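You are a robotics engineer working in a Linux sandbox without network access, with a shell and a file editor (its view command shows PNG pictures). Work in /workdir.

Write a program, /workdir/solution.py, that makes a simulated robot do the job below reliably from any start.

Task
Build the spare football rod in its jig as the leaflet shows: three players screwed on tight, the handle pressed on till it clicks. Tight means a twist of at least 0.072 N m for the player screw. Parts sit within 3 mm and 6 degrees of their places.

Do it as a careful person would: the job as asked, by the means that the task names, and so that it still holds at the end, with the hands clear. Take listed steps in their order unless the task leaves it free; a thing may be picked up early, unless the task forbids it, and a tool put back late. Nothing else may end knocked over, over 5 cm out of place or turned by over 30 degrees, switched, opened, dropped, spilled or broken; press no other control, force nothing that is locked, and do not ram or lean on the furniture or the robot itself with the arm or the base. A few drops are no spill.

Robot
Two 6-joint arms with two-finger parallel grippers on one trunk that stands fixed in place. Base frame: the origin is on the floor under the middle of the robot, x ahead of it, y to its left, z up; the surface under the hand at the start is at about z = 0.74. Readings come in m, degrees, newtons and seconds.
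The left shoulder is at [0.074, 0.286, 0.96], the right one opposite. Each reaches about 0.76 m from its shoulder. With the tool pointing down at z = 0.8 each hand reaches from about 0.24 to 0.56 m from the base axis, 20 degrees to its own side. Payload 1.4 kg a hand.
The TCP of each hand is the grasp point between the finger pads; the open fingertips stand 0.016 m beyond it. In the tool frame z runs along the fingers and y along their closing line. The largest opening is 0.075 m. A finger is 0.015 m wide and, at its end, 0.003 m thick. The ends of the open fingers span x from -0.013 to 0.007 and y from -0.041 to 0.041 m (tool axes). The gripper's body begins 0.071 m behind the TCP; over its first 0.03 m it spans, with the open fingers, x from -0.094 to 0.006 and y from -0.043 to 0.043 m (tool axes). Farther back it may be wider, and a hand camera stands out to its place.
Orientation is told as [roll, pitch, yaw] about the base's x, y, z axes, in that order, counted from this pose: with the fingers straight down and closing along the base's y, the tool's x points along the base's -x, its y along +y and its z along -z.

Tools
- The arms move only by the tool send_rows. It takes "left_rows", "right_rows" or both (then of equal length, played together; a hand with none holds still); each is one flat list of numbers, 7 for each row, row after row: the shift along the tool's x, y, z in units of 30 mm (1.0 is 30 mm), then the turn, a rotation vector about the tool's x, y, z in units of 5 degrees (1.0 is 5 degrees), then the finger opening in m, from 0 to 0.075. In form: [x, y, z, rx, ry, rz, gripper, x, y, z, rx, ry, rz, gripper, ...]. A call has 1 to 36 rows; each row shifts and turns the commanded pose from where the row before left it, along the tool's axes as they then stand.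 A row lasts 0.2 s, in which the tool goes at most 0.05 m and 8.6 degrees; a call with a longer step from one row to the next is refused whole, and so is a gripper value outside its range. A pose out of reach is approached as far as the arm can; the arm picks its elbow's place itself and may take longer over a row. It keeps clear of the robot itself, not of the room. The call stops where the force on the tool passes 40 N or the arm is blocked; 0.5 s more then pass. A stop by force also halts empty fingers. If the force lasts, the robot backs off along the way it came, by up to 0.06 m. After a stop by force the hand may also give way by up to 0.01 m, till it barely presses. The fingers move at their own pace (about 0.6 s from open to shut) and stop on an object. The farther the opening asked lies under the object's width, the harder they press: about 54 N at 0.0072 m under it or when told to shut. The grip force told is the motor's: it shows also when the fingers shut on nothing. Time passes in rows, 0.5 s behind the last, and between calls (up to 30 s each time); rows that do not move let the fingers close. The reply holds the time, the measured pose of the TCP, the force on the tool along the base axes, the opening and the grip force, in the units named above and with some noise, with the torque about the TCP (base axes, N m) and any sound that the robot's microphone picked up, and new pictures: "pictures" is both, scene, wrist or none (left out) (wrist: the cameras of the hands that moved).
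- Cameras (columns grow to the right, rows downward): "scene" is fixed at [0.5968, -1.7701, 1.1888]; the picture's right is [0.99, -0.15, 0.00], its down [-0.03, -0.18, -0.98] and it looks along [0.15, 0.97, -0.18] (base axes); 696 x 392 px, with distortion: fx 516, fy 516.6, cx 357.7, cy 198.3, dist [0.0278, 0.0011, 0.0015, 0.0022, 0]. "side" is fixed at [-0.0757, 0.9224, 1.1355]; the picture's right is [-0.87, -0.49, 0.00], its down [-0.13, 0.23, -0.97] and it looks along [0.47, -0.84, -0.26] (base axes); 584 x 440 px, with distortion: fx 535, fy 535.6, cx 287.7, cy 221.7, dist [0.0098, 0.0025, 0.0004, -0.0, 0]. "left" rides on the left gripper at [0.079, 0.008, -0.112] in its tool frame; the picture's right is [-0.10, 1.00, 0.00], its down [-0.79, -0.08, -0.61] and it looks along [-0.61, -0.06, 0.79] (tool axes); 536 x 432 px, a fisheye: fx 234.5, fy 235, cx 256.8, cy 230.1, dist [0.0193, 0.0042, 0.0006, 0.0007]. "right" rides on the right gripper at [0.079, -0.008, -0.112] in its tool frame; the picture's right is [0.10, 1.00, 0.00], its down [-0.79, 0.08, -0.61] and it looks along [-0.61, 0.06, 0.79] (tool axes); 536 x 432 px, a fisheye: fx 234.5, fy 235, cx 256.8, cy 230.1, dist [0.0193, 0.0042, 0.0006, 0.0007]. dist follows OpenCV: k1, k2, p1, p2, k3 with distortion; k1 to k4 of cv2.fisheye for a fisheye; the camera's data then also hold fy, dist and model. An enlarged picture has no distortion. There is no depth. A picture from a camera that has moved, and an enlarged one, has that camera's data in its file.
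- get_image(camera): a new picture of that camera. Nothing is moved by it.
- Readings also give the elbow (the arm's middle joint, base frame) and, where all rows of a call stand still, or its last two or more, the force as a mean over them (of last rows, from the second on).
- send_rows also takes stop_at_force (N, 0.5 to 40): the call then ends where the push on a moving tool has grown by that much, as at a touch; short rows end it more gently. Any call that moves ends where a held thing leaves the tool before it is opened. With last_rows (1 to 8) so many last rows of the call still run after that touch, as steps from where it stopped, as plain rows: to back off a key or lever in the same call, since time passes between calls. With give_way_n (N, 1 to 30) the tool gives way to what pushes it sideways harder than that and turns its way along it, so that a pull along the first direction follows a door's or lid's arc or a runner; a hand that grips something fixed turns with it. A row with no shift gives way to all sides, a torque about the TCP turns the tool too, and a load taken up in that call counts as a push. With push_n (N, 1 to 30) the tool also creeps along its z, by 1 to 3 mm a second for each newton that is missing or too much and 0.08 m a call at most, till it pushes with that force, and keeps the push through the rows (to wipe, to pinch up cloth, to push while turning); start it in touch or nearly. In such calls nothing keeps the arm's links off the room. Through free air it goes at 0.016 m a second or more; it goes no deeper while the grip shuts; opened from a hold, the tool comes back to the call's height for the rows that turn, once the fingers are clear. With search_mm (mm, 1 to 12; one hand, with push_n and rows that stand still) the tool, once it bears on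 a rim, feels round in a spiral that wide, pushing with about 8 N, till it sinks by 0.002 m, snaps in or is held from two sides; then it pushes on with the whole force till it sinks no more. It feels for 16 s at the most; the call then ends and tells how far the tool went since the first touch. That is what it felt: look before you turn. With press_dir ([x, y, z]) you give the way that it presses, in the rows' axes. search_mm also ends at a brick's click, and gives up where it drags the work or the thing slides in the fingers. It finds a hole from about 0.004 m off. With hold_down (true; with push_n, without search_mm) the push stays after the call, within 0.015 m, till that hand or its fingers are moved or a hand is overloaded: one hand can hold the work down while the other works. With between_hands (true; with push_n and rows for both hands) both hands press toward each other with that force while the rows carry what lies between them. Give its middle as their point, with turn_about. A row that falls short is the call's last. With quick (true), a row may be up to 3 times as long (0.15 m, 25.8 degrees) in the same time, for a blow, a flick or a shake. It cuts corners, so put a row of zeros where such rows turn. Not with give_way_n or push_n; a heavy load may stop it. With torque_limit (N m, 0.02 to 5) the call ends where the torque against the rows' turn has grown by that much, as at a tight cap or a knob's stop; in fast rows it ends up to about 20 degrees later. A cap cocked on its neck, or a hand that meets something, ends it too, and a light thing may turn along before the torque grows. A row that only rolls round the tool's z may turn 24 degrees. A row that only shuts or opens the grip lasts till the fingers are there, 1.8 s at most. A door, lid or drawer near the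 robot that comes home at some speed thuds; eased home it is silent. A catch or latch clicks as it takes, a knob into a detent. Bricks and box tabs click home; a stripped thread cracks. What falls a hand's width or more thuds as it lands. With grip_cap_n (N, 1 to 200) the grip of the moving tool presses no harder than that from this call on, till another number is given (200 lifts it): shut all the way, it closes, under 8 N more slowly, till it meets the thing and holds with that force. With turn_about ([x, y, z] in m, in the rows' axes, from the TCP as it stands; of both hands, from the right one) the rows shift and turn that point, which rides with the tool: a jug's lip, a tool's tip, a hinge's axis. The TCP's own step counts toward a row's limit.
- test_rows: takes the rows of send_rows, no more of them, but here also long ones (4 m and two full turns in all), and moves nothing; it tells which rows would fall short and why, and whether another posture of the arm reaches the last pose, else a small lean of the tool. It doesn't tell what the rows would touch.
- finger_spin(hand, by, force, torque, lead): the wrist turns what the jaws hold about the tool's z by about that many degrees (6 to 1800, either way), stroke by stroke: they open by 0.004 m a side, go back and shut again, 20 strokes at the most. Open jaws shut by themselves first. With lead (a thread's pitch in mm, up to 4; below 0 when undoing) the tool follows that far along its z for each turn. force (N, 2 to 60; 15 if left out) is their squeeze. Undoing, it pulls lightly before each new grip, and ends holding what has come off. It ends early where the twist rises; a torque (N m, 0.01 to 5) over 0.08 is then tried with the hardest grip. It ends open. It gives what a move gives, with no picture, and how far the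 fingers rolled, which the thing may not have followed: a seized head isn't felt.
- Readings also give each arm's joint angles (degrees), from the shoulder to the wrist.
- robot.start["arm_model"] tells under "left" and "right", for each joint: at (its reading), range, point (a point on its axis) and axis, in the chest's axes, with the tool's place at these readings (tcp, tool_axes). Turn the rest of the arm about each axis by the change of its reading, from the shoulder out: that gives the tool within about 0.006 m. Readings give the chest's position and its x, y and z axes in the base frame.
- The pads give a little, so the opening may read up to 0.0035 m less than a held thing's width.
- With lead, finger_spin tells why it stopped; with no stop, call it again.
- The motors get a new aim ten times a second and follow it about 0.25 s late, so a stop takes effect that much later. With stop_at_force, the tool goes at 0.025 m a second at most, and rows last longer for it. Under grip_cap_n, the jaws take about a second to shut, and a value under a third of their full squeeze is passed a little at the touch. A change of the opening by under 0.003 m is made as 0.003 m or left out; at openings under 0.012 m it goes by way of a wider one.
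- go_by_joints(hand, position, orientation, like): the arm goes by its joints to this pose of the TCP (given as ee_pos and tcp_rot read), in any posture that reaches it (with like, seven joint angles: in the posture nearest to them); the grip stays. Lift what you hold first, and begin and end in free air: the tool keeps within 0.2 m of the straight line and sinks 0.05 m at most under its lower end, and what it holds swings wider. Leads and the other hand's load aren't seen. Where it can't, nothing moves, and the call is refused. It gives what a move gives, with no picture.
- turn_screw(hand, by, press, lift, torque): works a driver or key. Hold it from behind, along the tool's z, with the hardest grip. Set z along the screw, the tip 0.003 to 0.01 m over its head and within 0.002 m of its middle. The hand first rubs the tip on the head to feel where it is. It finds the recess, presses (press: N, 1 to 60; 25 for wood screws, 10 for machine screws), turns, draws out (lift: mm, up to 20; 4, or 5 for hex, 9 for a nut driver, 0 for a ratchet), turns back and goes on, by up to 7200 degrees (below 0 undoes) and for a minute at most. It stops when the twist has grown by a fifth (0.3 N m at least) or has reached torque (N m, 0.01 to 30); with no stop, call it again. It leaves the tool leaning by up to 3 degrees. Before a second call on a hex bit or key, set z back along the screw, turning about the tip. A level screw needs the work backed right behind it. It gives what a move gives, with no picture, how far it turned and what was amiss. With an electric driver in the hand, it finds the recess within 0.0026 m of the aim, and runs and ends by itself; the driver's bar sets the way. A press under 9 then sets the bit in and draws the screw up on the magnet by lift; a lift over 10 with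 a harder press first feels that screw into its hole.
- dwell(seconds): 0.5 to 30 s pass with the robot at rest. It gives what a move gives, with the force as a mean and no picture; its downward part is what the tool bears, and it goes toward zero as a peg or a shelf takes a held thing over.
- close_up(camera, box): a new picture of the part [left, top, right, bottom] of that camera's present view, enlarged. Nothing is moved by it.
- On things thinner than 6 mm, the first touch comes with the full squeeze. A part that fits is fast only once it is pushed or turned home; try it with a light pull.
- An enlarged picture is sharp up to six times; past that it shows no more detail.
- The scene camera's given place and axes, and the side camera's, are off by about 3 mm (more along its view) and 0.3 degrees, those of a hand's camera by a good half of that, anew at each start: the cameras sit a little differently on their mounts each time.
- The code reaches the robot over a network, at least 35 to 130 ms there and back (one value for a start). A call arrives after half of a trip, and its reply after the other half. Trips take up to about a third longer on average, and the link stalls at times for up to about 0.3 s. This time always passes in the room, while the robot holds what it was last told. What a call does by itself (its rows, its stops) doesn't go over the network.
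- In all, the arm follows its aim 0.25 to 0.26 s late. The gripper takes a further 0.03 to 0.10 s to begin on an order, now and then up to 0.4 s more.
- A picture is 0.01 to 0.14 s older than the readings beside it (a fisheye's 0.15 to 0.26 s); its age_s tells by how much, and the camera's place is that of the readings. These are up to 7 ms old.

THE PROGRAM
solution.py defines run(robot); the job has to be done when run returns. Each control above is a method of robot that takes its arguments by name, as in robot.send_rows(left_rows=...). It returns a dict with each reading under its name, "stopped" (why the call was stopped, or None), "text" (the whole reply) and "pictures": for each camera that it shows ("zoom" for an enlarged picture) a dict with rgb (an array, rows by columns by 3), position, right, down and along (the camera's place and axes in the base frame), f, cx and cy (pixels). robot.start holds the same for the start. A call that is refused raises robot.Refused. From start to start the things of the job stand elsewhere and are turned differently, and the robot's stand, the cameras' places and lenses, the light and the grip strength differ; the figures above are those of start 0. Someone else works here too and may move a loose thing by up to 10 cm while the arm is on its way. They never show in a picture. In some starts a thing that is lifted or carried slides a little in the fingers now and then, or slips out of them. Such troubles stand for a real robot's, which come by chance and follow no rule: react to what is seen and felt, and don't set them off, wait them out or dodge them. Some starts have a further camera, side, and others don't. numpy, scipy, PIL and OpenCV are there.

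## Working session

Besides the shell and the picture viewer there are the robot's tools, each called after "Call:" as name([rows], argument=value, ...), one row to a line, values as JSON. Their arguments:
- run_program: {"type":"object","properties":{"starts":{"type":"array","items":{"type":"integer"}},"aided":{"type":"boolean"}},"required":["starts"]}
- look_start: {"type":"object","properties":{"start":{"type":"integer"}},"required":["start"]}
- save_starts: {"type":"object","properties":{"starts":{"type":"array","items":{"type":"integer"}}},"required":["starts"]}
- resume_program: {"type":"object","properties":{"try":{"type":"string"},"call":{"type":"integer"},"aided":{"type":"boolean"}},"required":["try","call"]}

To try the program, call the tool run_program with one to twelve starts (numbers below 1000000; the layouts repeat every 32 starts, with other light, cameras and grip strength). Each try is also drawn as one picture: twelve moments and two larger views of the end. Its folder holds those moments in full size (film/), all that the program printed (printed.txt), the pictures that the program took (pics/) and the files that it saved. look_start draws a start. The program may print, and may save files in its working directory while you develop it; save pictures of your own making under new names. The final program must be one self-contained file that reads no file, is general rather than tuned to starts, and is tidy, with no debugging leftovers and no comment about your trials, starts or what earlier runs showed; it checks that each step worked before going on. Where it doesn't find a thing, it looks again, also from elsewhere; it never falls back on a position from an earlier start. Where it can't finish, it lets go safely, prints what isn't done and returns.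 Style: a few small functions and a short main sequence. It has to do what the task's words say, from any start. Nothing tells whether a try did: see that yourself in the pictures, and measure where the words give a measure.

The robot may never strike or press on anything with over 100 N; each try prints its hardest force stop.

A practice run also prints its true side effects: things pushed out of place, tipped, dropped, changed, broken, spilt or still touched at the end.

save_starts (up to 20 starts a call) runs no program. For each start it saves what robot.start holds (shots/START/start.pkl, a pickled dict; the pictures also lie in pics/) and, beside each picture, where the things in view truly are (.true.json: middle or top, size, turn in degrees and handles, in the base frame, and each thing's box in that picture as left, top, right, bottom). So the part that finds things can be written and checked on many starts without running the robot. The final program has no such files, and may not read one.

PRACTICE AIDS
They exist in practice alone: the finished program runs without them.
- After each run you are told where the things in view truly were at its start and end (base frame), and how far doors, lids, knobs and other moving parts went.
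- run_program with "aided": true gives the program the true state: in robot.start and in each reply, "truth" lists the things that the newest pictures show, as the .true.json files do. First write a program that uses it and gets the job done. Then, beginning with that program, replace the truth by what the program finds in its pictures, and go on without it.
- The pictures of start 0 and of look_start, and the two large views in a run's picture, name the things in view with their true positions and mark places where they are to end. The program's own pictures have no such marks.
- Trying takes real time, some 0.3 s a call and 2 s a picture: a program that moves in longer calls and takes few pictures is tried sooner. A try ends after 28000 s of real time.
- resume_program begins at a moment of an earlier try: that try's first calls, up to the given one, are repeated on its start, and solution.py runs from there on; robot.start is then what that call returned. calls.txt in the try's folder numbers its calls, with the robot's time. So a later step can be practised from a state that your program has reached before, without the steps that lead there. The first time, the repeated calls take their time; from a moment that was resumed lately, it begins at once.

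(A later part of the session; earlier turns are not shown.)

```bash
cd /workdir; cat src/d_arm.py src/e_bench.py
```

```text
# ---------------------------------------------------------------- an arm

STICTION = np.array([0.28, 0.85, 0.5, 0.35, 0.45, 0.45])
PLAY = np.array([0.18, 0, 0, 0, 0, 0.2])
DRIFT = doubt(1.0, 0.4)
STRIDE = np.array([1.5, 1.5, 1.5, 2.5, 2.5, 3.5])
BASE, OFFSET, SAG, MOUNT, REST = (slice(a, b) for a, b in ((0, 3), (3, 9), (9, 12), (12, 18), (18, 24)))


def camera_axes(picture):
    return Rotation.from_matrix(np.array([picture['right'], picture['down'], picture['along']]).T).as_matrix()


class Arm:
    """An arm with its camera. Its readings are off, so a Kalman filter, fed with views of the jig and the fingers,
    keeps an `error`: the shoulder's place, the joints' offsets and sag, the camera's seat, and a rest that drifts."""

    def __init__(self, robot, hand):
        self.robot, self.hand, self.opening, self.parked = robot, hand, 0.075, False
        self.side = 1 if hand == 'left' else -1
        self.error = np.r_[np.subtract(SHOULDERS[hand], (0.5, 0.15, 0.74 - TABLE)), np.zeros(6), 0.15, 0.5, 0.8, np.zeros(12)]
        self.unsure = np.diag(np.r_[0.1, 0.1, 0.005, 1, 1, 1, 3, 3, 3, 0.3, 0.4, 0.4,
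                                    np.diag(doubt((2, 2, 3), 0.35)) ** 0.5, np.diag(DRIFT) ** 0.5] ** 2)
        self.q, self.slack = None, np.zeros(6)
        self.read(robot.start)
        self.command = forward(self.q)
        self.lens = robot.start['pictures'][hand]
        self.seat = pose(self.told[:3, :3].T @ camera_axes(self.lens), CAMERA + self.side * 7.7 * MM * Y)

    def read(self, reply):
        self.reply, self.width = reply, reply[self.hand + '_grip_width']
        R = Rotation.from_euler('xyz', reply[self.hand + '_tcp_rot'], degrees=True).as_matrix()
        self.told = pose(R @ DOWN, reply[self.hand + '_ee_pos'])
        q = inverse(pose(p=-np.array(SHOULDERS[self.hand])) @ self.told)
        if self.q is not None:
            self.slack = np.clip(self.slack - (q - self.q), -PLAY, PLAY)
            distance, angle = apart(forward(self.q), forward(q))
            keep = np.r_[np.ones(18), np.full(6, np.exp(-(distance + angle * 0.003) / 0.2))]
            self.error *= keep
            self.unsure *= np.outer(keep, keep)
            self.unsure[REST, REST] += DRIFT * (1 - keep[-1] ** 2) + doubt(0.2, 0.05)
        self.q = q

    def bend(self, q, error):
        """What the joints' true angles have beyond their readings."""
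        return error[..., OFFSET] + error[..., SAG] * np.sin(np.radians(q[..., 1:4].cumsum(-1))) @ np.eye(6)[1:4]

    def at(self, q, error=None):
        """Where the tool truly is at these readings."""
        error = self.error if error is None else error
        return pose(p=error[..., BASE]) @ forward(q + self.bend(q, error)) @ twist(error[..., REST])

    def joints(self, T):
        """The readings at which the tool truly is at T."""
        q = inverse(pose(p=-self.error[BASE]) @ T @ inv(twist(self.error[REST])))
        return q - self.bend(q - self.bend(q, self.error), self.error)

    @property
    def tool(self):
        return self.at(self.q + self.slack)

    def mount(self, error):
        return self.seat @ twist(error[..., MOUNT])

    def camera(self, error):
        return self.at(self.q + self.slack, error) @ self.mount(error)

    def effect(self, shown):
        """How a pose that depends on `error` follows each part of it."""
        return untwist(inv(shown(self.error)) @ shown(self.error + 1e-6 * np.eye(24))).T / 1e-6

    def doubt_of(self, T):
        """How unsure the arm is of where a thing that lies at T shows in its pictures."""
        effect = self.effect(lambda error: inv(self.camera(error)) @ T)
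        return effect @ self.unsure @ effect.T

    def learn(self, shown, seen, information):
        """Takes in the pose `seen` that a picture gives for what `shown` works out from the error."""
        noise = np.linalg.inv(information + np.linalg.inv(doubt(1000, 300))) + doubt(0.1, 0.05)
        before = self.error.copy()
        for _ in range(3):
            effect = self.effect(shown)
            gain = self.unsure @ effect.T @ np.linalg.inv(effect @ self.unsure @ effect.T + noise)
            self.error = before + gain @ (untwist(inv(shown(self.error)) @ seen) + effect @ (self.error - before))
        self.unsure -= gain @ effect @ self.unsure

    def reaches(self, q):
        """Whether these readings keep within the joints' ranges and off the beam under the shoulders."""
        x, _, z = np.moveaxis(apply(forward(q), [(-0.044, 0, -0.06), CAMERA]), -1, 0)
        return (spare(q) > 0) & (np.hypot(x + 0.01, np.maximum(z + 0.182, 0)) > (0.205, 0.15)).all(-1)

    def rows(self, way):
        """The rows that lead the commanded pose through these poses. The robot rounds each; the next makes up for it."""
        rows, command = [], self.command
        for goal in way:
            distance, angle = apart(command, goal)
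            for T in between(command, goal, int(max(distance / 0.048, angle / 8.4)) + 1):
                move = untwist(inv(command) @ T)
                move = np.r_[move[:3].round(4), np.radians(np.degrees(move[3:]).round(2))]
                command = command @ twist(move)
                rows.append((np.r_[move[:3] / 0.03, np.degrees(move[3:]) / 5, self.opening], command))
        return rows

    def send(self, aims, opening=None, **options):
        """Commands joint angles, one after the other."""
        self.opening = self.opening if opening is None else opening
        rows = self.rows(forward(np.atleast_2d(aims)))
        for first in range(0, len(rows), 36):
            numbers, commands = map(np.array, zip(*rows[first:first + 36]))
            order = {self.hand + '_rows': numbers.ravel().tolist()}
            if apart(self.command, commands)[0].max() > 0.03 and 'fall short' in self.robot.test_rows(**order)['text']:
                raise Trouble('the arm cannot go that way')
            self.read(self.robot.send_rows(**order, **options))
            self.command = commands[-1]
            if self.reply['stopped']:
                reason = self.reply['stopped']
                self.relax()
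                raise Trouble('the arm was stopped: %s' % reason)

    @property
    def aim(self):
        return inverse(self.command)

    def relax(self):
        """Commands the very pose that is read."""
        self.command = forward(self.q)
        self.read(self.robot.go_by_joints(hand=self.hand, position=self.reply[self.hand + '_ee_pos'],
                                          orientation=self.reply[self.hand + '_tcp_rot']))

    def follow(self, way, opening=None, **options):
        """Goes through these readings, each joint commanded ahead by as much as it sticks."""
        aims, lead, rest = [], np.clip(self.aim - self.q, -STICTION, STICTION), self.q + self.slack
        for q in way:
            moving = np.abs(q - rest) > 0.1
            lead = np.where(moving, np.sign(q - rest) * (0.9 * STICTION + PLAY), lead)
            rest = np.where(moving, q, rest)
            aims.append(q + lead)
        self.send(aims, opening, **options)

    def glide(self, T, opening=None, step=0.012, **options):
        """Goes straight to T."""
        distance, angle = apart(self.tool, T)
        way = self.joints(between(self.tool, T, int(max(distance / step, angle / 5)) + 1))
        if spare(way).min() < -2.5:
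            raise Trouble('a pose is out of reach')
        self.follow(way, opening, **options)

    def grip(self, opening, force=200):
        self.send([self.aim] * 3, opening, grip_cap_n=force)

    def look(self, points=None, margin=12):
        """The camera's whole picture, or an enlarged one of these points."""
        time.sleep(0.25)
        if points is None:
            picture = self.robot.get_image(camera=self.hand)['pictures'][self.hand]
        else:
            size = np.array(self.lens['rgb'].shape[1::-1])
            pixels = np.clip(project(self.lens, apply(inv(self.camera(self.error)), points)), 0, size)
            half = np.clip(np.ptp(pixels, axis=0).max() / 2 + margin, 40, 150)
            middle = np.clip((pixels.min(0) + pixels.max(0)) / 2, half * 0.8, size - half * 0.8)
            box = np.clip([middle - half, middle + half], 0, size).astype(int).ravel().tolist()
            picture = self.robot.close_up(camera=self.hand, box=box)['pictures']['zoom']
        aside = pose((self.told @ self.seat)[:3, :3].T @ camera_axes(picture))
        view = View(picture, self.camera(self.error) @ aside)
        view.aside, margin = aside, int(picture['f'] / 90) + 1
        for side, k in itertools.product((1, -1), (0, 4, 8)):
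            view.cover(apply(self.tool, finger(side, self.width)[k:k + 8]), margin)
        view.cover(apply(self.tool, PALM), margin)
        return view

    def fix(self, view, others=(), shape=JIG, guess=np.eye(4), unsure=None):
        """Finds the jig in the view and learns from it where the tool is; says whether that worked."""
        unsure = 2 * self.doubt_of(np.eye(4)) if unsure is None else unsure
        if len(outline(view, shape, guess, others)[0]) < 60:
            return False
        seen, share, information = fit(view, shape, guess, unsure, others)
        note('fix', view, Thing(shape, guess), seen, share)
        if share < 0.55:
            return False
        self.learn(lambda error: inv(self.camera(error)), inv(self.camera(self.error)) @ seen, information / 4)
        view.eye = self.camera(self.error) @ view.aside
        return True

    def find_fingers(self):
        """Learns from the open fingertips how the camera truly sits on the hand."""
        view = self.look(apply(self.tool, [(0, side * 0.045, z) for side in (1, -1) for z in (TIP, -0.02)]))
        view.free[3:-3, 3:-3] = 1
        seen, share, information = fit(view, tips_shape(self.width), self.tool, doubt(2, 0.3))
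        if share > 0.6:
            self.learn(lambda error: inv(self.mount(error)), inv(self.camera(self.error)) @ seen, information / 16)
        return share > 0.6


# ---------------------------------------------------------------- the bench and the ways over it

class Thing:
    def __init__(self, shape, T):
        self.shape, self.T = shape, T

    def __iter__(self):
        return iter((self.shape, self.T))

    def boxes(self):
        return [apply(self.T, list(itertools.product(*solid.T))) for solid in self.shape.solids]

    def skin(self):
        return np.vstack([grid(*solid, 0.012) for solid in self.shape.solids])


class Relief:
    """How high things stand over each mm of the table, with three widths of margin."""
    CORNER, SIZE = np.array([-0.45, -0.85]), np.array([900, 1700])

    def __init__(self, things):
        top = np.full(self.SIZE, TABLE, np.float32)
        for box in sorted((box for thing in things for box in thing.boxes()), key=lambda box: box[:, 2].max()):
            cv2.fillConvexPoly(top, cv2.convexHull(self.cell(box)[:, ::-1].astype(np.int32)), box[:, 2].max())
        self.tight, self.easy, self.wide = (cv2.dilate(top, np.ones((n, n), np.uint8)) for n in (2, 7, 25))
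        self.wide += 6 * MM

    def cell(self, points):
        return np.clip((points[..., :2] - self.CORNER) / MM + 0.5, 0, self.SIZE - 1).astype(int)

    def room(self, heights, points):
        """How far each set of points stays above the things."""
        cell = self.cell(points)
        return (points[..., 2] - heights[cell[..., 0], cell[..., 1]]).min(-1)

    def admits(self, arm, q, opening, heights, load=None):
        """Whether the arm is in reach and clear at each of these readings; the fingers and their load keep over `heights`."""
        fine = arm.reaches(q)
        tool, chain = arm.at(q[fine]), frames(q[fine] + arm.error[OFFSET])
        forearm = np.linspace(chain[2][..., :3, 3], chain[3][..., :3, 3], 8, axis=-2) + arm.error[BASE] - 0.05 * Z
        opening = np.broadcast_to(opening, fine.shape)[fine, None, None]
        parts = [(heights, apply(tool, finger(side, opening, BLADE))) for side in (1, -1)] + [(self.wide, apply(tool, WRIST)), (self.wide, forearm)]
        fine[fine] = np.all([self.room(*part) > 0 for part in parts + ([] if load is None else [(heights, apply(tool, load))])], 0)
        return fine


class Bench:
    """The two arms and all that is known to be on the table."""

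    def __init__(self, robot):
        self.arms = [Arm(robot, 'left'), Arm(robot, 'right')]
        self.things = [Thing(JIG, np.eye(4))]
        self.unseen = self.add(UNSEEN, shift(z=TABLE))

    def add(self, shape, T):
        self.things.append(Thing(shape, T))
        return self.things[-1]

    def all(self, shape):
        return [thing for thing in self.things if thing.shape is shape]

    def but(self, *skip):
        return [thing for thing in self.things if thing not in skip]

    def travel(self, arm, goal, held=None):
        """Takes the arm to these readings, over as low a way as is clear; the other arm makes room."""
        for other in self.arms:
            if other is not arm and not other.parked:
                self.park(other)
        self.route(arm, goal, held)
        arm.parked = False

    def park(self, arm):
        self.route(arm, np.array([55 * arm.side, 0, 105, 75, 0, 0.0]))
        arm.parked = True

    def route(self, arm, goal, held=None):
        relief, rng = Relief(self.but(held)), np.random.default_rng(0)
        load = None if held is None else apply(inv(arm.tool) @ held.T, held.skin())
        for size in (0, 2, 4, 7, 11, 16, 24, 34):
            ends = np.array([arm.q, goal]) + size * (np.array([0, -1, 0, 0.5, 0, 0]) + 0.45 * rng.normal(size=(24, 2, 6)))
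            ends[0] = np.array([arm.q, goal]) + size * np.array([0, -1, 0, 0.5, 0, 0])
            for corners in ends[:1 if size == 0 else None]:
                corners = [arm.q, *corners, goal]
                way = np.vstack([np.linspace(a, b, int(np.abs((b - a) / STRIDE).max()) + 2)[1:] for a, b in zip(corners, corners[1:])])
                middle = np.minimum(*(apart(forward(way), forward(q))[0] for q in (arm.q, goal))) > 0.02
                if (relief.admits(arm, way[middle], arm.width, relief.wide, load).all()
                        and relief.admits(arm, way[:-1][~middle[:-1]][1:], arm.width, relief.tight, load).all()):
                    return arm.follow(np.vstack([way[1:-1:2], goal]))
        raise Trouble('no clear way was found')

    def look_at(self, point, distance, radius, aside=0, arms=None):
        """An enlarged view of the table round a point, from as nearly above as an arm gets; `aside` picks another side."""
        relief, best = Relief(self.things), []
        for arm in arms or self.arms:
            bearing = np.degrees(np.arctan2(*(point - arm.error[BASE])[1::-1]))
            yaw, tilt = (a.ravel() for a in np.meshgrid(np.arange(-90, 91, 15.0), np.arange(-20, 51, 5.0)))
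            hands = hand_at(np.zeros(3), bearing + yaw, tilt)
            sight = apply(hands, CAMERA + np.linspace(0, distance, 20)[:, None] * unit((-0.27, 0, 1)))
            hands, sight = pose(p=point - sight[:, -1]) @ hands, sight + point - sight[:, -1:]
            q = arm.joints(hands)
            cost = np.abs(tilt + 15 - abs(aside) / 2) + 0.15 * np.abs(yaw - aside) + 8 * arm.parked
            cost += 30 * (relief.room(relief.tight, sight[:, :-3]) < 0) + 1000 * ~relief.admits(arm, q, arm.width, relief.wide)
            best.append((cost.min(), q[cost.argmin()], arm))
        cost, q, arm = min(best, key=lambda b: b[0])
        if cost > 1000:
            raise Trouble('no arm can look there')
        self.travel(arm, q)
        return arm, arm.look(round_about(point, radius))
```

```bash
cd /workdir; cat src/f_find.py src/g_carry.py
```

```text
# ---------------------------------------------------------------- finding things

def find_jig(arm, view):
    """Matches a plan of the board, light wood with dark nests, for each likely error of the camera's axes."""
    step, eye = 3 * MM, view.eye
    corner = np.array([-0.105, -0.25])
    x, y = np.meshgrid(np.arange(corner[0], 0.065, step), np.arange(corner[1], 0.305, step), indexing='ij')
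    board = np.full(x.shape, 0.4, np.float32)
    for (low, high), shade in [(JIG.solids[-2], 1)] + [(solid, 0) for solid in JIG.dark]:
        board[(x > low[0] - MM) & (x < high[0] + MM) & (y > low[1] - MM) & (y < high[1] + MM)] = shade
    board -= cv2.GaussianBlur(board, (0, 0), 8)
    best = []
    for angles in itertools.product((-5, -2.5, 0, 2.5, 5), (-5, -2.5, 0, 2.5, 5), (-8, -4, 0, 4, 8)):
        view.eye = pose(Rotation.from_euler('xyz', angles, degrees=True).as_matrix() @ eye[:3, :3], eye[:3, 3])
        points, colour, seen = view.plan(corner - (0.15, 0.25), (0.2, 0.55), BOARD + 4 * MM, step)
        wood = np.log(np.maximum(colour[..., 0] - 0.5 * colour[..., 2], 0) + 20)
        wood = (wood - cv2.GaussianBlur(wood * seen, (0, 0), 8) / (cv2.GaussianBlur(seen * np.float32(1), (0, 0), 8) + 1e-3)) * seen
        match = cv2.matchTemplate(wood.astype(np.float32), board, cv2.TM_CCOEFF_NORMED)
        off = np.linalg.norm(points[:match.shape[0], :match.shape[1], :2] - corner, axis=-1)
        match[off > 0.07 + 3 * arm.unsure[0, 0] ** 0.5] = -1
        place = points[np.unravel_index(match.argmax(), match.shape)][:2] - corner
        best.append((match.max(), eye @ inv(view.eye) @ shift(*place)))
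    view.eye = eye
    return any(arm.fix(view, guess=guess, unsure=doubt(4, 1.5)) for _, guess in sorted(best, key=lambda b: -b[0])[:3])


def ramp(value, low, high):
    return np.clip((value - low) / (high - low), 0, 1)


def marks(view):
    """How blue, wooden, orange, red, rough and light each pixel is."""
    log = np.log(cv2.GaussianBlur(view.rgb, (0, 0), 0.8) + 12)
    warm, green, light = log[..., 0] - log[..., 2], log[..., 1] - (log[..., 0] + log[..., 2]) / 2, log.mean(-1)
    grey = (np.abs(warm) < 0.2) & (np.abs(green) < 0.1) & (light > np.median(light) - 0.4)
    warm, green, light = (value - np.median(value[grey]) for value in (warm, green, light))
    rough = cv2.GaussianBlur(np.abs(light - cv2.GaussianBlur(light, (0, 0), 2)), (0, 0), 1.5)
    red, steel = ramp(-green, 0.15, 0.3), 1 - cv2.dilate(ramp(np.abs(cv2.GaussianBlur(warm, (0, 0), 3)), 0.13, 0.2), np.ones((9, 9)))
    return dict(blue=ramp(-warm, 0.3, 0.55), wood=ramp(warm, 0.07, 0.16) * (1 - red), orange=ramp(warm, 0.45, 0.65) * (1 - red),
                red=red, rough=ramp(rough, 0.015, 0.06), steel=ramp(rough, 0.015, 0.06) * steel, light=ramp(light, -0.6, 0.2))


# For each kind: the height of its origin over the table, the heights at which it is sought, and the patches
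# (mark, from x, to x, half width, weight) of its look from above; later patches are painted over earlier ones.
HALF_LOOK = [('blue', -85, 30, 24, -0.7), ('blue', -22, 17, 15, 1), ('blue', -61, -37, 8, 1)]
LOOKS = {
    BACK: (14, (11,), HALF_LOOK),
    FRONT: (0, (11,), HALF_LOOK),
    HANDLE: (15.5, (16,), [('orange', -62, 62, 27, -0.7), ('orange', -50, 50, 15, 1)]),
    SCREWDRIVER: (15, (18,), [('red', -60, 65, 24, -0.3), ('red', -48, -26, 15, 1), ('red', 34, 54, 10, 1)]),
    SCREW_BLOCK: (20, (20,), [('wood', -30, 30, 60, -0.7), ('wood', -20, 20, 50, 1)]),
    TOOL_BLOCK: (70, (0, 70), [('wood', -62, 62, 45, -0.7), ('wood', -52, 52, 35, 1)]),
    ROD: (22, (22,), [('rough', -345, 285, 14, -0.5), ('rough', -330, 270, 8, 1), ('red', -292, -280, 8, 20)]),
    LEAFLET: (0, (2,), [('rough', -14, 0, 180, -0.5), ('rough', -2, 3, 180, 1)]),
    SCREW: (4.5, (3.5,), [('steel', -6, 37, 10, -0.4), ('rough', -14, -4, 5, -1), ('rough', 35, 45, 5, -1), ('steel', 0, 31, 3.5, 1), ('steel', -0.5, 5, 5.5, 1)]),
}


def plan_of(views, mark, low, high, heights, step, hidden):
    """The mean of a mark over the views, as seen from above; what the `hidden` things cover is left out."""
    x, y = np.meshgrid(np.arange(low[0], high[0], step), np.arange(low[1], high[1], step), indexing='ij')
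    total, weight = np.zeros(x.shape), np.full(x.shape, 0.01)
    for view in views:
        view.marks = getattr(view, 'marks', None) or marks(view)
        bare = view.without(hidden)
        pixels = [view.project(np.stack([x, y, np.full(x.shape, TABLE + z * MM)], -1)) for z in heights]
        seen = np.all([bare.sees(p) for p in pixels], 0) / ((x - view.eye[0, 3]) ** 2 + (y - view.eye[1, 3]) ** 2 + 0.01) ** 2
        total += seen * np.min([sample(view.marks[mark], p) for p in pixels], 0)
        weight += seen
    return (total / weight).astype(np.float32), weight > 1


def spot(views, shape, low, high, hidden=(), headings=range(0, 360, 8), step=1.5 * MM, count=1):
    """The likeliest places of a thing that lies on the table between two corners, with their scores (1 is a full match)."""
    origin, heights, patches = LOOKS[shape]
    corners = np.array([(x, y, 0) for _, a, b, w, _ in patches for x in (a, b) for y in (w, -w)]) * MM
    reach = np.ceil(np.abs(apply(turn(Z, list(headings)), corners)).max((0, 1))[:2] / step).astype(int)
    plans = {mark: plan_of(views, mark, low - reach * step, high + reach * step, heights, step, hidden)[0] for mark, *_ in patches}
    cells = np.stack(np.meshgrid(*(np.arange(-n, n + 1) * step / MM for n in reach), indexing='ij'), -1)
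    best = way = -1.0
    for angle in headings:
        x, y = np.moveaxis(cells @ turn(Z, angle)[:2, :2], -1, 0)
        paint = {mark: np.zeros(x.shape, np.float32) for mark in plans}
        for mark, a, b, w, weight in patches:
            paint[mark] += (weight - paint[mark]) * np.clip(0.5 + np.minimum(np.minimum(x - a, b - x), w - np.abs(y)) * MM / step, 0, 1)
        score = sum(cv2.matchTemplate(plans[mark], paint[mark], cv2.TM_CCORR) for mark in plans) / sum(p[p > 0].sum() for p in paint.values())
        way, best = np.where(score > best, angle, way), np.maximum(score, best)
    found = []
    for _ in range(count):
        cell = np.unravel_index(best.argmax(), best.shape)
        found.append((best[cell], shift(*(low + np.array(cell) * step), TABLE + origin * MM) @ turn(Z, way[cell])))
        footprint = (apply(found[-1][1], corners)[:, 1::-1] - low[::-1]) / step
        cv2.fillConvexPoly(best, cv2.convexHull(footprint.astype(np.int32)), -1)
    return found


def calibrate(bench):
    """Finds the jig, and lets each arm learn its errors from several views of it."""
    left, right = bench.arms
    if not find_jig(left, left.look()):
        raise Trouble('the jig was not found')
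    right.error[BASE] = left.error[BASE] + np.subtract(SHOULDERS['right'], SHOULDERS['left'])
    right.unsure[BASE, BASE] = left.unsure[BASE, BASE] + np.eye(3) * 0.006 ** 2
    find_jig(right, right.look())
    for arm in bench.arms:
        arm.find_fingers()
        for y, aside in ((0.19, 0), (0.05, 70), (0.15, -70), (0.1, 0)):
            _, view = bench.look_at(np.array([-0.02, arm.side * y, BOARD]), 0.22, 0.12, aside, [arm])
            arm.fix(view)
        arm.find_fingers()


def refine(bench, view, thing, unsure):
    """Fits a thing's outline near where it is thought to be; says whether it is there."""
    T, share, _ = fit(view, thing.shape, thing.T, unsure, bench.but(thing, bench.unseen))
    note('refine', view, thing, T, share)
    if share > 0.5:
        thing.T = T
    return share > 0.5


def find_near(bench, view, thing, radius):
    """Seeks a thing on the table within the radius of where it was; says whether it is there."""
    middle, small = thing.T[:2, 3], thing.shape is SCREW
    low, high = np.maximum(middle - radius, NEAR - 0.01), np.minimum(middle + radius, FAR)
    (score, T), = spot([view], thing.shape, low, high, bench.but(thing, bench.unseen), range(0, 360, 4 if small else 8), (0.5 if small else 1.5) * MM)
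    note('near', view, thing, T, score)
    if score < 0.55:
        return False
    thing.T = T
    return small or refine(bench, view, thing, doubt((3, 3, 1.5), (1, 1, 5)))


def is_front(views, T):
    """Whether the half at T is a front: its head and its stripe are light, while a back's head is brown."""
    light = []
    for x in (26, -16):
        middle = apply(T, x * MM * X)[:2]
        light.append(plan_of(views, 'light', middle - 2 * MM, middle + 3 * MM, (12,), MM, ())[0].mean())
    return sum(light) > 0.9


def survey(bench):
    """Looks the table over and takes stock of all that is on it."""
    tiles = ((-.16, -.55), (.02, -.58), (.06, -.45), (-.16, -.35), (-.02, -.33), (.15, -.35), (.15, -.15), (-.16, -.15),
             (-.16, .05), (.15, .05), (.15, .25), (-.16, .25), (-.16, .42), (.06, .42))
    views = []
    for x, y in tiles:
        arm, view = bench.look_at(np.array([x, y, TABLE]), 0.3, 0.125)
        arm.fix(view)
        views.append(view)
    bench.things.remove(bench.unseen)
    for score, T in spot(views, BACK, NEAR, FAR, bench.things, count=6):
        if score > 0.45:
            bench.add(*((FRONT, T @ shift(z=-14 * MM)) if is_front(views, T) else (BACK, T)))
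    for shape in (HANDLE, SCREWDRIVER, TOOL_BLOCK, SCREW_BLOCK):
        (score, T), = spot(views, shape, NEAR, FAR, bench.things)
        if score > 0.5:
            bench.add(shape, T)
    (score, T), = spot(views, ROD, np.array([0.05, -0.15]), np.array([0.25, 0.25]), bench.things, np.arange(75, 105, 0.5))
    bench.add(ROD, T), bench.add(ROD_REST, T)
    (score, T), = spot(views, LEAFLET, np.array([T[0, 3] + 0.03, 0]), np.array([0.3, 0.06]), bench.things, range(-16, 17))
    bench.add(LEAFLET, T)
    return spot(views, SCREW, NEAR, FAR, bench.things, step=MM, count=7)


# ---------------------------------------------------------------- taking things and putting them down

HOVER = 30 * MM


class Grips:
    """Ways to hold a thing: the tool's `poses` in the thing's frame, the `widths` between the pads, the `openings`
    on the way in and what each `costs`. Only the `fine` ones serve to build with; the rest, to lay a thing handier."""

    def __init__(self, *families):
        rows = []
        for x, low, width, yaws, skews, tilts, leans, fine in families:
            for yaw, skew, tilt, lean, gap in itertools.product(yaws, skews, tilts, leans, (16, 8)):
                sine, cosine = np.abs(np.sin(np.radians([skew, tilt, lean]))), np.cos(np.radians(skew))
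                opening = (width + gap + 16 * sine[0]) / cosine + 12 * sine[2]
                tip = np.array([x, 0, low + 6 * sine[1] + opening / 2 * sine[2]]) * MM
                cost = abs(tilt - tilts[0]) / 10 + abs(lean) / 3 + abs(skew) / 5 + (gap < 10) * 2 + (not fine) * 2
                rows.append((hand_at(tip, yaw + skew, tilt, lean), width * MM, min(opening, 75) * MM, cost, fine))
        self.poses, self.widths, self.openings, self.costs, self.fine = map(np.array, zip(*rows))


def half_grips(low, *more):
    tilts, skews = (5, -20, -10, 0, 10, 15, 20, 25, 30, 35, 40, 45), (0, 15, -15, 30, -30)
    return Grips((-16, low + 5, 30, (0, 180), (0,), tilts, (0,), True),
                 (-16, low + 2, 30, (0, 180), skews, tilts, (0, 10, -10), False),
                 (-50, low + 1.5, 15.7, (0, 180), skews, tilts, (0, 10, -10), False),
                 *((*family, (90, -90), (0,), tilts, (0,), False) for family in more))


GRIPS = {BACK: half_grips(-14, (22, -6, 28)), FRONT: half_grips(0, (-2.5, 11, 39))}


def strain(arm, relief, tools, openings):
    """What it costs an arm to come down to each of these poses; infinite where it cannot."""
    q, above = arm.joints(tools), arm.joints(shift(z=HOVER) @ tools)
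    openings = np.broadcast_to(openings, tools.shape[:-2])
    cost = np.maximum(12 - np.minimum(spare(q), spare(above)), 0) / 2
    fine = (cost < 4.5) & arm.reaches(above)
    fine[fine] = relief.admits(arm, q[fine], openings[fine], relief.tight)
    cost[fine] += 5 * ~relief.admits(arm, q[fine], openings[fine], relief.easy)
    return np.where(fine, cost, np.inf)


def free_places(bench, thing, relief):
    """Places on the table, at any heading, where the thing would lie well clear of all else."""
    x, y, yaw = np.meshgrid(np.arange(NEAR[0] + 0.03, 0.1, 0.025), np.arange(NEAR[1] + 0.1, FAR[1] - 0.08, 0.03), np.arange(0, 360, 30.0))
    places = (shift(x, y, TABLE + LOOKS[thing.shape][0] * MM) @ turn(Z, yaw)).reshape(-1, 4, 4)
    points = apply(places, thing.skin()[::5]) * (1, 1, 0) + (TABLE + 7 * MM) * Z
    clear = np.all([relief.room(relief.wide, points + step) > 0 for step in round_about(0, 0.008)], 0)
    return places[clear & (points[..., 0].min(-1) > NEAR[0] + 0.012)]


def plan(bench, thing, goals, later=()):
    """Chooses the arm, the grip and the place for a thing's next move: one of its goals, or else a place on the
    table from which it can be taken to one. `later` are things that will be in the way by then."""
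    grips, now, then = GRIPS[thing.shape], Relief(bench.things), Relief(bench.but(thing) + list(later))
    arms, fine = bench.arms, np.flatnonzero(grips.fine)
    take = np.array([strain(arm, now, thing.T @ grips.poses, grips.openings) + grips.costs for arm in arms])
    give = np.full(take.shape + (len(goals),), np.inf)
    for k, arm in enumerate(arms):
        give[k, fine] = strain(arm, then, goals @ grips.poses[fine, None], grips.openings[fine, None])
    direct = take[..., None] + give
    if later:
        direct += np.array([strain(arm, then, thing.T @ grips.poses, grips.openings) for arm in arms])[..., None]
    k, n, goal = np.unravel_index(direct.argmin(), direct.shape)
    best = direct.min(), arms[k], n, goals[goal], True
    if best[0] > 12:
        places = free_places(bench, thing, then)
        way = 10 * (apart(places, thing.T)[0] + apart(places, goals[0])[0])
        places, way = places[np.argsort(way)[:900]], np.sort(way)[:900]
        legs = []
        for costs in (take, give.min(-1) + grips.costs):
            pairs = [(k, n) for k in (0, 1) for n in np.argsort(costs[k])[:8] if np.isfinite(costs[k, n])]
            legs.append((pairs, np.array([strain(arms[k], then, places @ grips.poses[n], grips.openings[n]) + costs[k, n] for k, n in pairs])))
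        (pairs, first), (_, second) = legs
        if len(first) and len(second):
            total = first + second.min(0) + way + 4
            pair, place = np.unravel_index(total.argmin(), total.shape)
            if total.min() < best[0]:
                best = total.min(), arms[pairs[pair][0]], pairs[pair][1], places[place], False
    if np.isinf(best[0]):
        raise Trouble('no grip was found for it')
    return best[1:]


def seek(bench, thing):
    """Looks where a thing lies now: at its old place, and round it from other sides."""
    for radius, aside in ((0.02, 0), (0.11, 0), (0.11, 60), (0.11, -60)):
        middle = apply(thing.T, thing.skin().mean(0))
        arm, view = bench.look_at(middle, 0.2 + radius, (0.05 if thing.shape is SCREW else 0.1) + radius / 2, aside)
        arm.fix(view, bench.but(bench.things[0]))
        if find_near(bench, view, thing, radius):
            return
    raise Trouble('it is not where it was')


def around(thing):
    return np.vstack(thing.boxes())


def check_hold(bench, arm, thing, hold, also=np.zeros((0, 3))):
    """Sees how the thing sits in the hand, and where the jig is if it shows; gives the thing's pose in the tool's frame."""
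    thing.T = arm.tool @ hold
    view = arm.look(np.vstack([around(thing), also]))
    if not any(refine(bench, view, thing, doubt((size, 0.5, size), (1, 2 * size, 1))) for size in (2, 6)):
        raise Trouble('it is not in the hand')
    hold = inv(arm.tool) @ thing.T
    arm.fix(view, bench.but(bench.things[0]))
    thing.T = arm.tool @ hold
    return hold


def take(bench, arm, thing, n):
    """Takes a thing from the table with its nth grip and lifts it; gives its pose in the tool's frame."""
    grips = GRIPS[thing.shape]
    grip, width = grips.poses[n], grips.widths[n]
    bench.travel(arm, arm.joints(shift(z=HOVER) @ thing.T @ grip))
    arm.grip(grips.openings[n])
    for lift in (14 * MM, 0):
        if not find_near(bench, arm.look(around(thing), 20), thing, 0.01):
            raise Trouble('it is not where it was')
        arm.glide(shift(z=lift) @ thing.T @ grip, step=0.004)
    note('grip', arm, thing, grip)
    hold = inv(arm.tool) @ thing.T
    arm.grip(0)
    if not width - 5 * MM < arm.width < width + (2 if grips.fine[n] else 12) * MM:
        arm.grip(grips.openings[n])
        arm.glide(shift(z=HOVER) @ arm.tool)
        raise Trouble('the fingers did not shut on it')
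    hold = squared(hold) if grips.fine[n] else inv(grip)
    relief, skin = Relief(bench.but(thing)), apply(arm.tool @ hold, thing.skin())
    steps = np.vstack([np.zeros(3)] + [size * turn(Z, np.arange(0, 360, 45))[:, :3, 0] for size in (0.005, 0.01, 0.02)])
    aside = steps[np.argmax(relief.room(relief.easy, skin + steps[:, None] + 8 * MM * Z) > 0)]
    if aside.any():
        arm.glide(pose(p=aside + MM * Z) @ arm.tool, step=0.003)
    arm.glide(shift(z=HOVER) @ arm.tool)
    thing.T = arm.tool @ hold
    return hold


def squared(hold):
    """How a thing comes to sit once the jaws have shut on its sides."""
    side = hold[:3, 1] * np.sign(hold[1, 1])
    turned = twist(np.r_[0, 0, 0, np.cross(side, Y)]) @ hold
    turned[1, 3] = 0
    return turned


def let_go(arm, thing, opening):
    arm.grip(opening)
    arm.glide(shift(z=HOVER) @ arm.tool, step=0.006)


def lay(bench, arm, thing, hold, place, opening):
    """Lays the held thing on the table."""
    bench.travel(arm, arm.joints(shift(z=HOVER) @ place @ inv(hold)), thing)
    arm.glide(shift(z=-1.5 * MM) @ place @ inv(hold), step=0.004)
    thing.T = place
    let_go(arm, thing, opening)


def fetch(bench, thing, goals):
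    """Brings a thing into a hand that can take it to one of its goals; gives that arm, the hold, the goal and the opening."""
    for _ in range(5):
        seek(bench, thing)
        arm, n, place, direct = plan(bench, thing, goals)
        grips = GRIPS[thing.shape]
        note('plan', arm, thing, n, place, direct)
        hold = take(bench, arm, thing, n)
        if direct:
            return arm, hold, place, grips.openings[n]
        lay(bench, arm, thing, hold, place, grips.openings[n])
    raise Trouble('it could not be taken')
```

```bash
cd /workdir; cat dev/hooks.py dev/e9.py dev/e11.py dev/tools.py dev/h.py build.sh mkstate.py show.py; cat dev/fit_halves.py
```

```text
# ---- dev hooks
import pickle
np.set_printoptions(precision=2, suppress=True, linewidth=200)
LOG, MOVES, TRUTH = [], [], {}
def mm(T):
    d = untwist(T); return np.r_[d[:3] * 1000, np.degrees(d[3:])].round(1)
def keep(tag, view, arm, **more):
    LOG.append(dict(tag=tag, lens=view.lens, eye=view.eye, free=np.packbits(view.free), aside=view.aside, mount=arm.mount(arm.error), tool=arm.tool, width=arm.width, hand=arm.hand, q=arm.q,
                    error=arm.error.copy(), unsure=arm.unsure.copy(), truth=view.truth if hasattr(view, 'truth') else None, **more))
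def dump():
    pickle.dump(LOG, open('log.pkl', 'wb')); pickle.dump(MOVES, open('moves.pkl', 'wb'))
_send = Arm.send
def send_logged(self, aims, *a, **k):
    q0, aim0 = self.q, self.aim
    try:
        return _send(self, aims, *a, **k)
    finally:
        MOVES.append(dict(hand=self.hand, q0=q0, aim0=aim0, aims=np.atleast_2d(aims), q=self.q, aim=self.aim, force=self.reply[self.hand + '_force'], torque=self.reply[self.hand + '_torque'], told=self.told, width=self.width, clock=self.reply['clock']))
Arm.send = send_logged
class Spy:
    def __init__(self, robot):
        self._r, self.start, self.Refused, self.truth, self.n = robot, robot.start, robot.Refused, robot.start.get('truth'), 0
    def __getattr__(self, name):
        def call(**k):
            r = getattr(self._r, name)(**k); self.n += 1
            if r.get('truth'): self.truth = r['truth']
            return r
        return call
_look = Arm.look
def look_logged(self, *a, **k):
    view = _look(self, *a, **k); view.truth = getattr(self.robot, 'truth', None); return view
Arm.look = look_logged
NAMES = {JIG: 'jig', BACK: 'back', FRONT: 'front', HANDLE: 'handle', ROD: 'rod', SCREW: 'screw', SCREW_BLOCK: 'sblock', TOOL_BLOCK: 'tblock', SCREWDRIVER: 'driver', ROD_REST: 'rest', LEAFLET: 'leaflet', UNSEEN: 'unseen'}
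NOTES, VIEWS, CTX = open('notes.txt', 'w'), [], {}
def say(*a):
    print('[%d]' % CTX['robot'].n, *a, file=NOTES, flush=True)
def place_text(T):
    return '(%.1f %.1f %.1f | %.1f %.1f %.1f)' % (*(T[:3, 3] * 1000), *Rotation.from_matrix(T[:3, :3]).as_euler('xyz', degrees=True))
def note(tag, *a):
    if tag in ('fix', 'refine', 'near'):
        view, thing, T, share = a
        if not hasattr(view, 'number'):
            view.number = len(LOG); LOG.append(dict(tag=tag, lens=view.lens, eye=view.eye, free=np.packbits(view.free), items=[], truth=getattr(view, 'truth', None), n=CTX['robot'].n, **getattr(view, 'more', {})))
        LOG[view.number]['items'].append((tag, NAMES.get(thing.shape, 'jig'), view.eye, thing.T, T, share))
        say('v%d' % view.number, tag, NAMES.get(thing.shape), '%.2f' % share, place_text(T), 'moved', mm(inv(thing.T) @ T))
    elif tag == 'plan':
        arm, thing, n, place, direct = a; g = GRIPS[thing.shape]
        say('PLAN', arm.hand, NAMES[thing.shape], place_text(thing.T), 'grip', place_text(g.poses[n] @ inv(pose(DOWN))), round(g.openings[n], 4), 'to', place_text(place), direct)
    elif tag == 'grip':
        arm, thing, grip = a
        say('grip off', mm(inv(thing.T @ grip) @ arm.tool), 'q', arm.q.round(0))
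    else:
        say(tag, *a)
def look_logged(self, *a, **k):
    view = _look(self, *a, **k); view.truth = getattr(self.robot, 'truth', None); view.more = dict(tool=self.tool, hand=self.hand, width=self.width, q=self.q); return view
Arm.look = look_logged
def save_state(bench, name='state.pkl'):
    for a in bench.arms: a.lens0 = {k: v for k, v in a.lens.items() if k != 'rgb'}
    pickle.dump(dict(things=[(NAMES[t.shape], t.T) for t in bench.things], arms=[{k: v for k, v in a.__dict__.items() if k not in ('robot', 'reply')} for a in bench.arms], n=CTX['robot'].n), open(name, 'wb'))
def resumed(robot):
    s = pickle.loads(STATE); shapes = {v: k for k, v in NAMES.items()}
    robot = CTX['robot'] = Spy(robot); robot.n = s['n']
    bench = Bench.__new__(Bench); bench.unseen = None; bench.arms = []
    bench.things = [Thing(shapes[n], T) for n, T in s['things']]
    for d in s['arms']:
        a = Arm.__new__(Arm); a.__dict__.update(d); a.robot = robot; a.lens = dict(a.lens0, rgb=np.zeros((432, 536, 3))); bench.arms.append(a)
    return bench

def run(robot):
    robot = CTX['robot'] = Spy(robot)
    bench = Bench(robot)
    try:
        calibrate(bench)
        for s, T in survey(bench)[:3]: bench.add(SCREW, T)
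        for t in bench.things: say(NAMES[t.shape], place_text(t.T))
        save_state(bench)
        for thing, y in zip(sorted(bench.all(BACK), key=lambda t: -t.T[1, 3]), NESTS):
            arm, hold, goal, opening = fetch(bench, thing, shift(y=y)[None])
            bench.travel(arm, arm.joints(shift(z=HOVER) @ goal @ inv(hold)), thing)
            for lift in (12, 8, 8, -1):
                hold = check_hold(bench, arm, thing, hold, round_about(goal[:3, 3] + (-.02, 0, -.014), .05))
                say('at', mm(inv(goal) @ thing.T))
                arm.glide(shift(z=lift * MM) @ goal @ inv(hold), step=0.003)
            hold = check_hold(bench, arm, thing, hold, round_about(goal[:3, 3] + (-.02, 0, -.014), .05))
            say('at', mm(inv(goal) @ thing.T))
            let_go(arm, thing, opening)
            v = arm.look(around(thing)); refine(bench, v, thing, doubt(2, 2)); h = inv(arm.tool) @ thing.T; arm.fix(v, [thing]); thing.T = arm.tool @ h
            say('END', mm(inv(goal) @ thing.T)); print('END', mm(inv(goal) @ thing.T))
    finally:
        dump()

def run(robot):
    bench = resumed(robot); robot = CTX['robot']
    arm = bench.arms[0]
    try:
        for tip, tilt in (((-.016, .19, .04), 5), ((0, 0, .06), 50)):
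            T = hand_at(np.array(tip), 0, tilt)
            bench.travel(arm, arm.joints(T))
            q = arm.joints(T); up = arm.joints(shift(z=.001) @ T) - q
            lead = -np.sign(up) * STICTION * np.array([0, 1, 1, 1, 0, 0])
            side = np.array([0, 0, 0, 0, 1.5, 1.5]); j0 = np.array([1, 0, 0, 0, 0, 0])
            def prof(h, n, extra, wait=0):
                top = q + up * h - lead
                return [top + extra, top + extra, top, top] + [q + lead + up * h * (1 - (k + 1) / n) for k in range(n)] + [q + lead] * wait
            P = {'h10 n3': prof(10, 3, 0 * side), 'h10 n3 side': prof(10, 3, side), 'h10 n3 side j0': prof(10, 3, side + j0), 'h10 n1': prof(10, 1, side),
                 'h10 n8': prof(10, 8, side), 'h20 n4': prof(20, 4, side), 'h20 n10': prof(20, 10, side),
                 'ease': prof(15, 0, side) + [q + lead + up * h for h in (8, 4, 2, 1, .5, 0)]}
            for j in (3, 4):
                e = np.eye(6)[j]; P['only %d' % j] = [q + 2 * e, q + 2 * e, q + e, q]
            amp = np.array([1, 1, 1, 1, 1, 1.]) * STICTION * np.array([1, -1, 1, 1, 1, 1])
            P['dither'] = [q + amp * a * s for k, a in enumerate(np.linspace(2.4, .6, 10)) for s in [(-1) ** k] * 2] + [q]
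            for name, rows in P.items():
                Q, E = [], []
                for k in range(9):
                    d = np.random.default_rng(k).normal(size=6) * .1
                    arm.send(np.array(rows) + d * (0 if name == 'h10 n3' else (np.abs(np.ptp(rows, axis=0)) > .3)))
                    dd = arm.aim - rows[-1]
                    Q.append(arm.q - dd - q); E.append((apply(arm.at(arm.q - dd), TIP * Z) - tip) * 1000)
                say(tilt, name.ljust(15), 'tip', np.mean(E[1:], 0).round(1), np.std(E[1:], 0).round(2), 'q', np.mean(Q[1:], 0).round(1), np.std(Q[1:], 0).round(2))
            say('up', up)
    finally:
        dump()
import pickle, glob, sys
from PIL import Image
np.set_printoptions(precision=3, suppress=True, linewidth=200)
def draw(view, items, scale=1, text=''):
    im = cv2.resize(view.lens['rgb'], None, fx=scale, fy=scale, interpolation=cv2.INTER_CUBIC)
    im[cv2.resize(view.free, im.shape[1::-1], interpolation=cv2.INTER_NEAREST) == 0, 2] //= 2
    for it in items:
        P, uv, n, tone = outline(view, *it)
        for u, t in zip(uv, tone):
            cv2.circle(im, tuple(int(x) for x in ((u + 0.5) * scale - 0.5) * 16), 12, (255, 0, 0) if t.any() else (0, 255, 0), -1, cv2.LINE_AA, 4)
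    cv2.putText(im, text, (5, 18), 0, 0.55, (255, 255, 0), 2)
    return im
def sheet(ims, out, cols=2, scale=1):
    if scale != 1: ims = [cv2.resize(i, None, fx=scale, fy=scale, interpolation=cv2.INTER_AREA) for i in ims]
    h = max(i.shape[0] for i in ims); w = max(i.shape[1] for i in ims)
    M = np.zeros((h * ((len(ims) + cols - 1) // cols), w * cols, 3), np.uint8)
    for k, i in enumerate(ims): M[k // cols * h:k // cols * h + i.shape[0], k % cols * w:k % cols * w + i.shape[1]] = i
    Image.fromarray(M).save(out)
def mm(T):
    d = untwist(T); return np.r_[d[:3] * 1000, np.degrees(d[3:])].round(1)
COL = [(200,0,0),(0,150,0),(0,0,220),(200,140,0),(160,0,160),(0,160,160),(0,0,0)]
def plot(series, title='', size=(430, 300), xs=None):
    im = np.full((size[1], size[0], 3), 255, np.uint8)
    lo = min(np.nanmin(s) for s in series); hi = max(np.nanmax(s) for s in series) + 1e-9
    xs = xs if xs is not None else [np.arange(len(s)) for s in series]
    x0 = min(np.min(x) for x in xs); x1 = max(np.max(x) for x in xs) + 1e-9
    f = lambda x, y: np.c_[40 + (np.asarray(x) - x0) / (x1 - x0) * (size[0] - 50), size[1] - 15 - (np.asarray(y) - lo) / (hi - lo) * (size[1] - 35)].astype(np.int32)
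    for v in np.linspace(lo, hi, 6):
        p = f([x0, x1], [v, v]); cv2.line(im, tuple(map(int, p[0])), tuple(map(int, p[1])), (220,) * 3); cv2.putText(im, '%.2f' % v, (0, int(p[0, 1])), 0, 0.35, (0, 0, 0))
    for k, (x, s) in enumerate(zip(xs, series)):
        cv2.polylines(im, [f(x, s)], False, COL[k % 7], 1, cv2.LINE_AA)
    cv2.putText(im, title + '  x:%.1f..%.1f' % (x0, x1), (60, 12), 0, 0.45, (0, 0, 0)); return im
def load(path):
    out = []
    for r in pickle.load(open(path, 'rb')):
        if isinstance(r, dict) and 'lens' in r:
            v = View(r['lens'], r['eye']); v.aside = r.get('aside')
            v.free = np.unpackbits(r['free'])[:v.free.size].reshape(v.free.shape); r['view'] = v
        out.append(r)
    return out
def bundle(make, par, free, obs, rounds=4):
    """obs: [view, T, others]"""
    for it in range(rounds):
        shape = make(par); H = np.zeros((len(free),) * 2); g = np.zeros(len(free)); ss = nn = 0
        shapes = [make({**par, k: par[k] + 1e-6}) for k in free]
        for o in obs:
            o[1], share, _ = fit(o[0], shape, o[1], doubt(3, 3), o[2], rough=False)
            if share < 0.35: continue
            P, uv, n, tone = outline(o[0], shape, o[1], o[2])
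            off, st = peaks(o[0], uv, n, tone, 5)
            w = st * np.exp(-0.5 * (off / (2.5 if it < rounds / 2 else 1.2)) ** 2); w /= w.sum(1, keepdims=True) + .15
            r = (w * off).sum(1) / (w.sum(1) + 1e-9); w = w.sum(1)
            Jp = np.einsum('ni,nij->nj', n, motion(o[0], o[1], P, uv))
            us = [outline(o[0], s, o[1], o[2])[1] for s in shapes]
            if any(len(u) != len(uv) for u in us): print('skip'); continue
            Js = np.stack([((u - uv) * n).sum(1) / 1e-6 for u in us], 1)
            A = Jp.T * w @ Jp + np.eye(6); B = Jp.T * w @ Js
            H += Js.T * w @ Js - B.T @ np.linalg.solve(A, B)
            g += Js.T * w @ r - B.T @ np.linalg.solve(A, Jp.T * w @ r)
            ss += (w * r * r).sum(); nn += w.sum()
        d = np.linalg.solve(H + np.eye(len(free)) * 3, g)
        for k, v in zip(free, d): par[k] += float(np.clip(v, -1, 1))
    print('rms %.2f' % np.sqrt(ss / nn), {k: round(par[k], 2) for k in free})
def truths(L):
    """name -> list of (xy in jig frame, yaw)"""
    th = {}
    for r in L:
        for t in (r.get('truth') or []):
            if 'size' in t: th[(t['name'], tuple(t['centre']))] = t
    o = np.array([t['centre'] for t in th.values() if t['name'] == 'screw block'][0][:2]) + (.061, .33)
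    out = {}
    for t in th.values(): out.setdefault(t['name'], []).append((np.array(t['centre'][:2]) - o, t['yaw']))
    return out
def note(*a): pass
SHAPES = dict(jig=JIG, back=BACK, front=FRONT, handle=HANDLE, rod=ROD, screw=SCREW, sblock=SCREW_BLOCK, tblock=TOOL_BLOCK, driver=SCREWDRIVER, rest=ROD_REST, leaflet=LEAFLET)
def show(run, numbers, out='/tmp/a.png', cols=3, scale=1, bare=False):
    L = load(f'/workdir/runs/{run}/log.pkl'); ims = []
    for k in numbers:
        r = L[k]; last = {}
        for tag, name, eye, T0, T, share in r['items']: last[name] = (SHAPES[name], r['eye'] @ inv(eye) @ T, share)
        ims.append(draw(r['view'], [] if bare else [x[:2] for x in last.values()], 1, 'v%d ' % k + ' '.join('%s %.2f' % (n, x[2]) for n, x in last.items())))
    sheet(ims, out, cols, scale)
class _R: pass
def offline(n):
    rb = _R(); rb.start = pickle.load(open(f'/workdir/shots/{n}/start.pkl', 'rb')); b = Bench(rb)
    things, errors = pickle.load(open(f'/workdir/dev/lay{n}.pkl', 'rb'))
    b.things = [Thing(SHAPES[k], T) for k, T in things]
    for a, e in zip(b.arms, errors): a.error = e
    return b
exec(open('/tmp/core.py').read()); exec(open('/workdir/dev/tools.py').read())
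#!/bin/bash
# build.sh [dev files...]: concatenates the sources (and test hooks) into solution.py
cd /workdir; cat src/*.py "$@" > solution.py; cat src/*.py > /tmp/core.py; python3 -c "import ast;ast.parse(open('solution.py').read())"
import sys,base64,pickle
s=pickle.load(open(sys.argv[1],'rb'))
for a in s['arms']: a.pop('lens',None)
open('/workdir/dev/state.py','w').write('\nimport base64\nSTATE = base64.b64decode(%r)\n'%base64.b64encode(pickle.dumps(s)))
print('call',s['n'])
import sys
exec(open('/workdir/dev/h.py').read())
a=sys.argv; show(a[1],[int(x) for x in a[4:] if x!='bare'],cols=int(a[2]),scale=float(a[3]),bare='bare' in a)
exec(open('/workdir/dev/h.py').read())
L=load('/workdir/runs/006_start0/log.pkl')
LIGHT=(.58,.58,.58)
def body(s,p,sg):
    s.box((p['f0'],-p['fy'],0),(p['f1'],p['fy'],sg*p['fh']),p['fr'],DARK)
    s.box((p['f1'],-p['ly'],0),(p['l1'],p['ly'],sg*p['lh']),p['lr'],BLUE)
    s.box((p['l1'],-p['sy'],0),(p['t0'],p['sy'],sg*p['sh']),p['sr'],LIGHT)
def torso(s,p,sg,h):
    x0,x1,w,g=p['t0'],p['t1'],p['ty'],p['g']
    for a,b in (((x0,-w,0),(-g,w,sg*h)),((g,-w,0),(x1,w,sg*h)),((x0,-w,sg*g),(x1,w,sg*h))): s.solid(a,b)
    for x,n in ((x0,-X),(x1,X)):
        s.edge((x,-w,0),(x,w,0),n,-sg*Z,0,BLUE); s.edge((x,-w,sg*h),(x,w,sg*h),n,sg*Z,0,BLUE)
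        s.edge((n[0]*g,-w,0),(n[0]*g,w,0),-n,-sg*Z)
        for k in (1,-1):
            s.edge((x,k*w,0),(x,k*w,sg*h),n,k*Y,0,BLUE); s.edge((x,k*w,0),(n[0]*g,k*w,0),-sg*Z,k*Y,0,BLUE)
    for k in (1,-1): s.edge((x0,k*w,sg*h),(x1,k*w,sg*h),sg*Z,k*Y,0,BLUE)
def back(p):
    s=Shape(); body(s,p,-1); torso(s,p,-1,p['h'])
    s.ring((p['hx'],0,0),p['hr'],Z,ANY,24); s.ring((0,0,-p['iz']),p['ir'],Z,(-.7,0,.7) and WARM,12,True)
    s.solid((p['hx']-7,-7,0),(p['hx']+7,7,-12))
    return s
def front(p):
    s=Shape(); body(s,p,1); torso(s,p,1,p['h'])
    s.ring((0,0,p['h']),p['hr'],Z,DARK,12,True)
    for x,n in ((p['w0'],-X),(p['w1'],X)): s.edge((x,-p['wy'],p['h']),(x,p['wy'],p['h']),Z,Z+.01*n,0,LIGHT)
    return s
common=dict(f0=-76,f1=-60.5,fy=11,fr=0.3,ly=8,l1=-37,lr=1.2,sy=12.7,sr=2,t0=-22,t1=17,ty=15,g=8.3)
BP=dict(common,fh=12,lh=9,sh=14,h=18,hx=26.5,hr=9.7,iz=8.3,ir=3.8)
FP=dict(common,fh=9,lh=8,sh=10,h=14,hr=2.8,w0=-18.5,w1=-13,wy=14)
ims=[]
for make,par,idx,z in ((back,BP,range(11,17),-.040),(front,FP,range(25,31),-.058)):
    obs=[]
    for i in idx:
        r=L[i]; T=pose(p=(*r['P'][:2],z))@turn(Z,r['yaw']+90)@shift(x=0.020)
        T,sh,_=fit(r['view'],make(par),T,doubt(4,2)); obs.append([r['view'],T,()])
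    for k in range(3): bundle(make,par,[k for k in par if k not in ('f0',)],obs)
    for o in obs:
        T,sh,_=fit(o[0],make(par),o[1],doubt(3,3),rough=False); print(mm(T),round(sh,2))
        ims.append(draw(o[0],[(make(par),T)]))
sheet([ims[i] for i in (0,2,5,6,8,11)],'/tmp/a.png',3,0.9)
```

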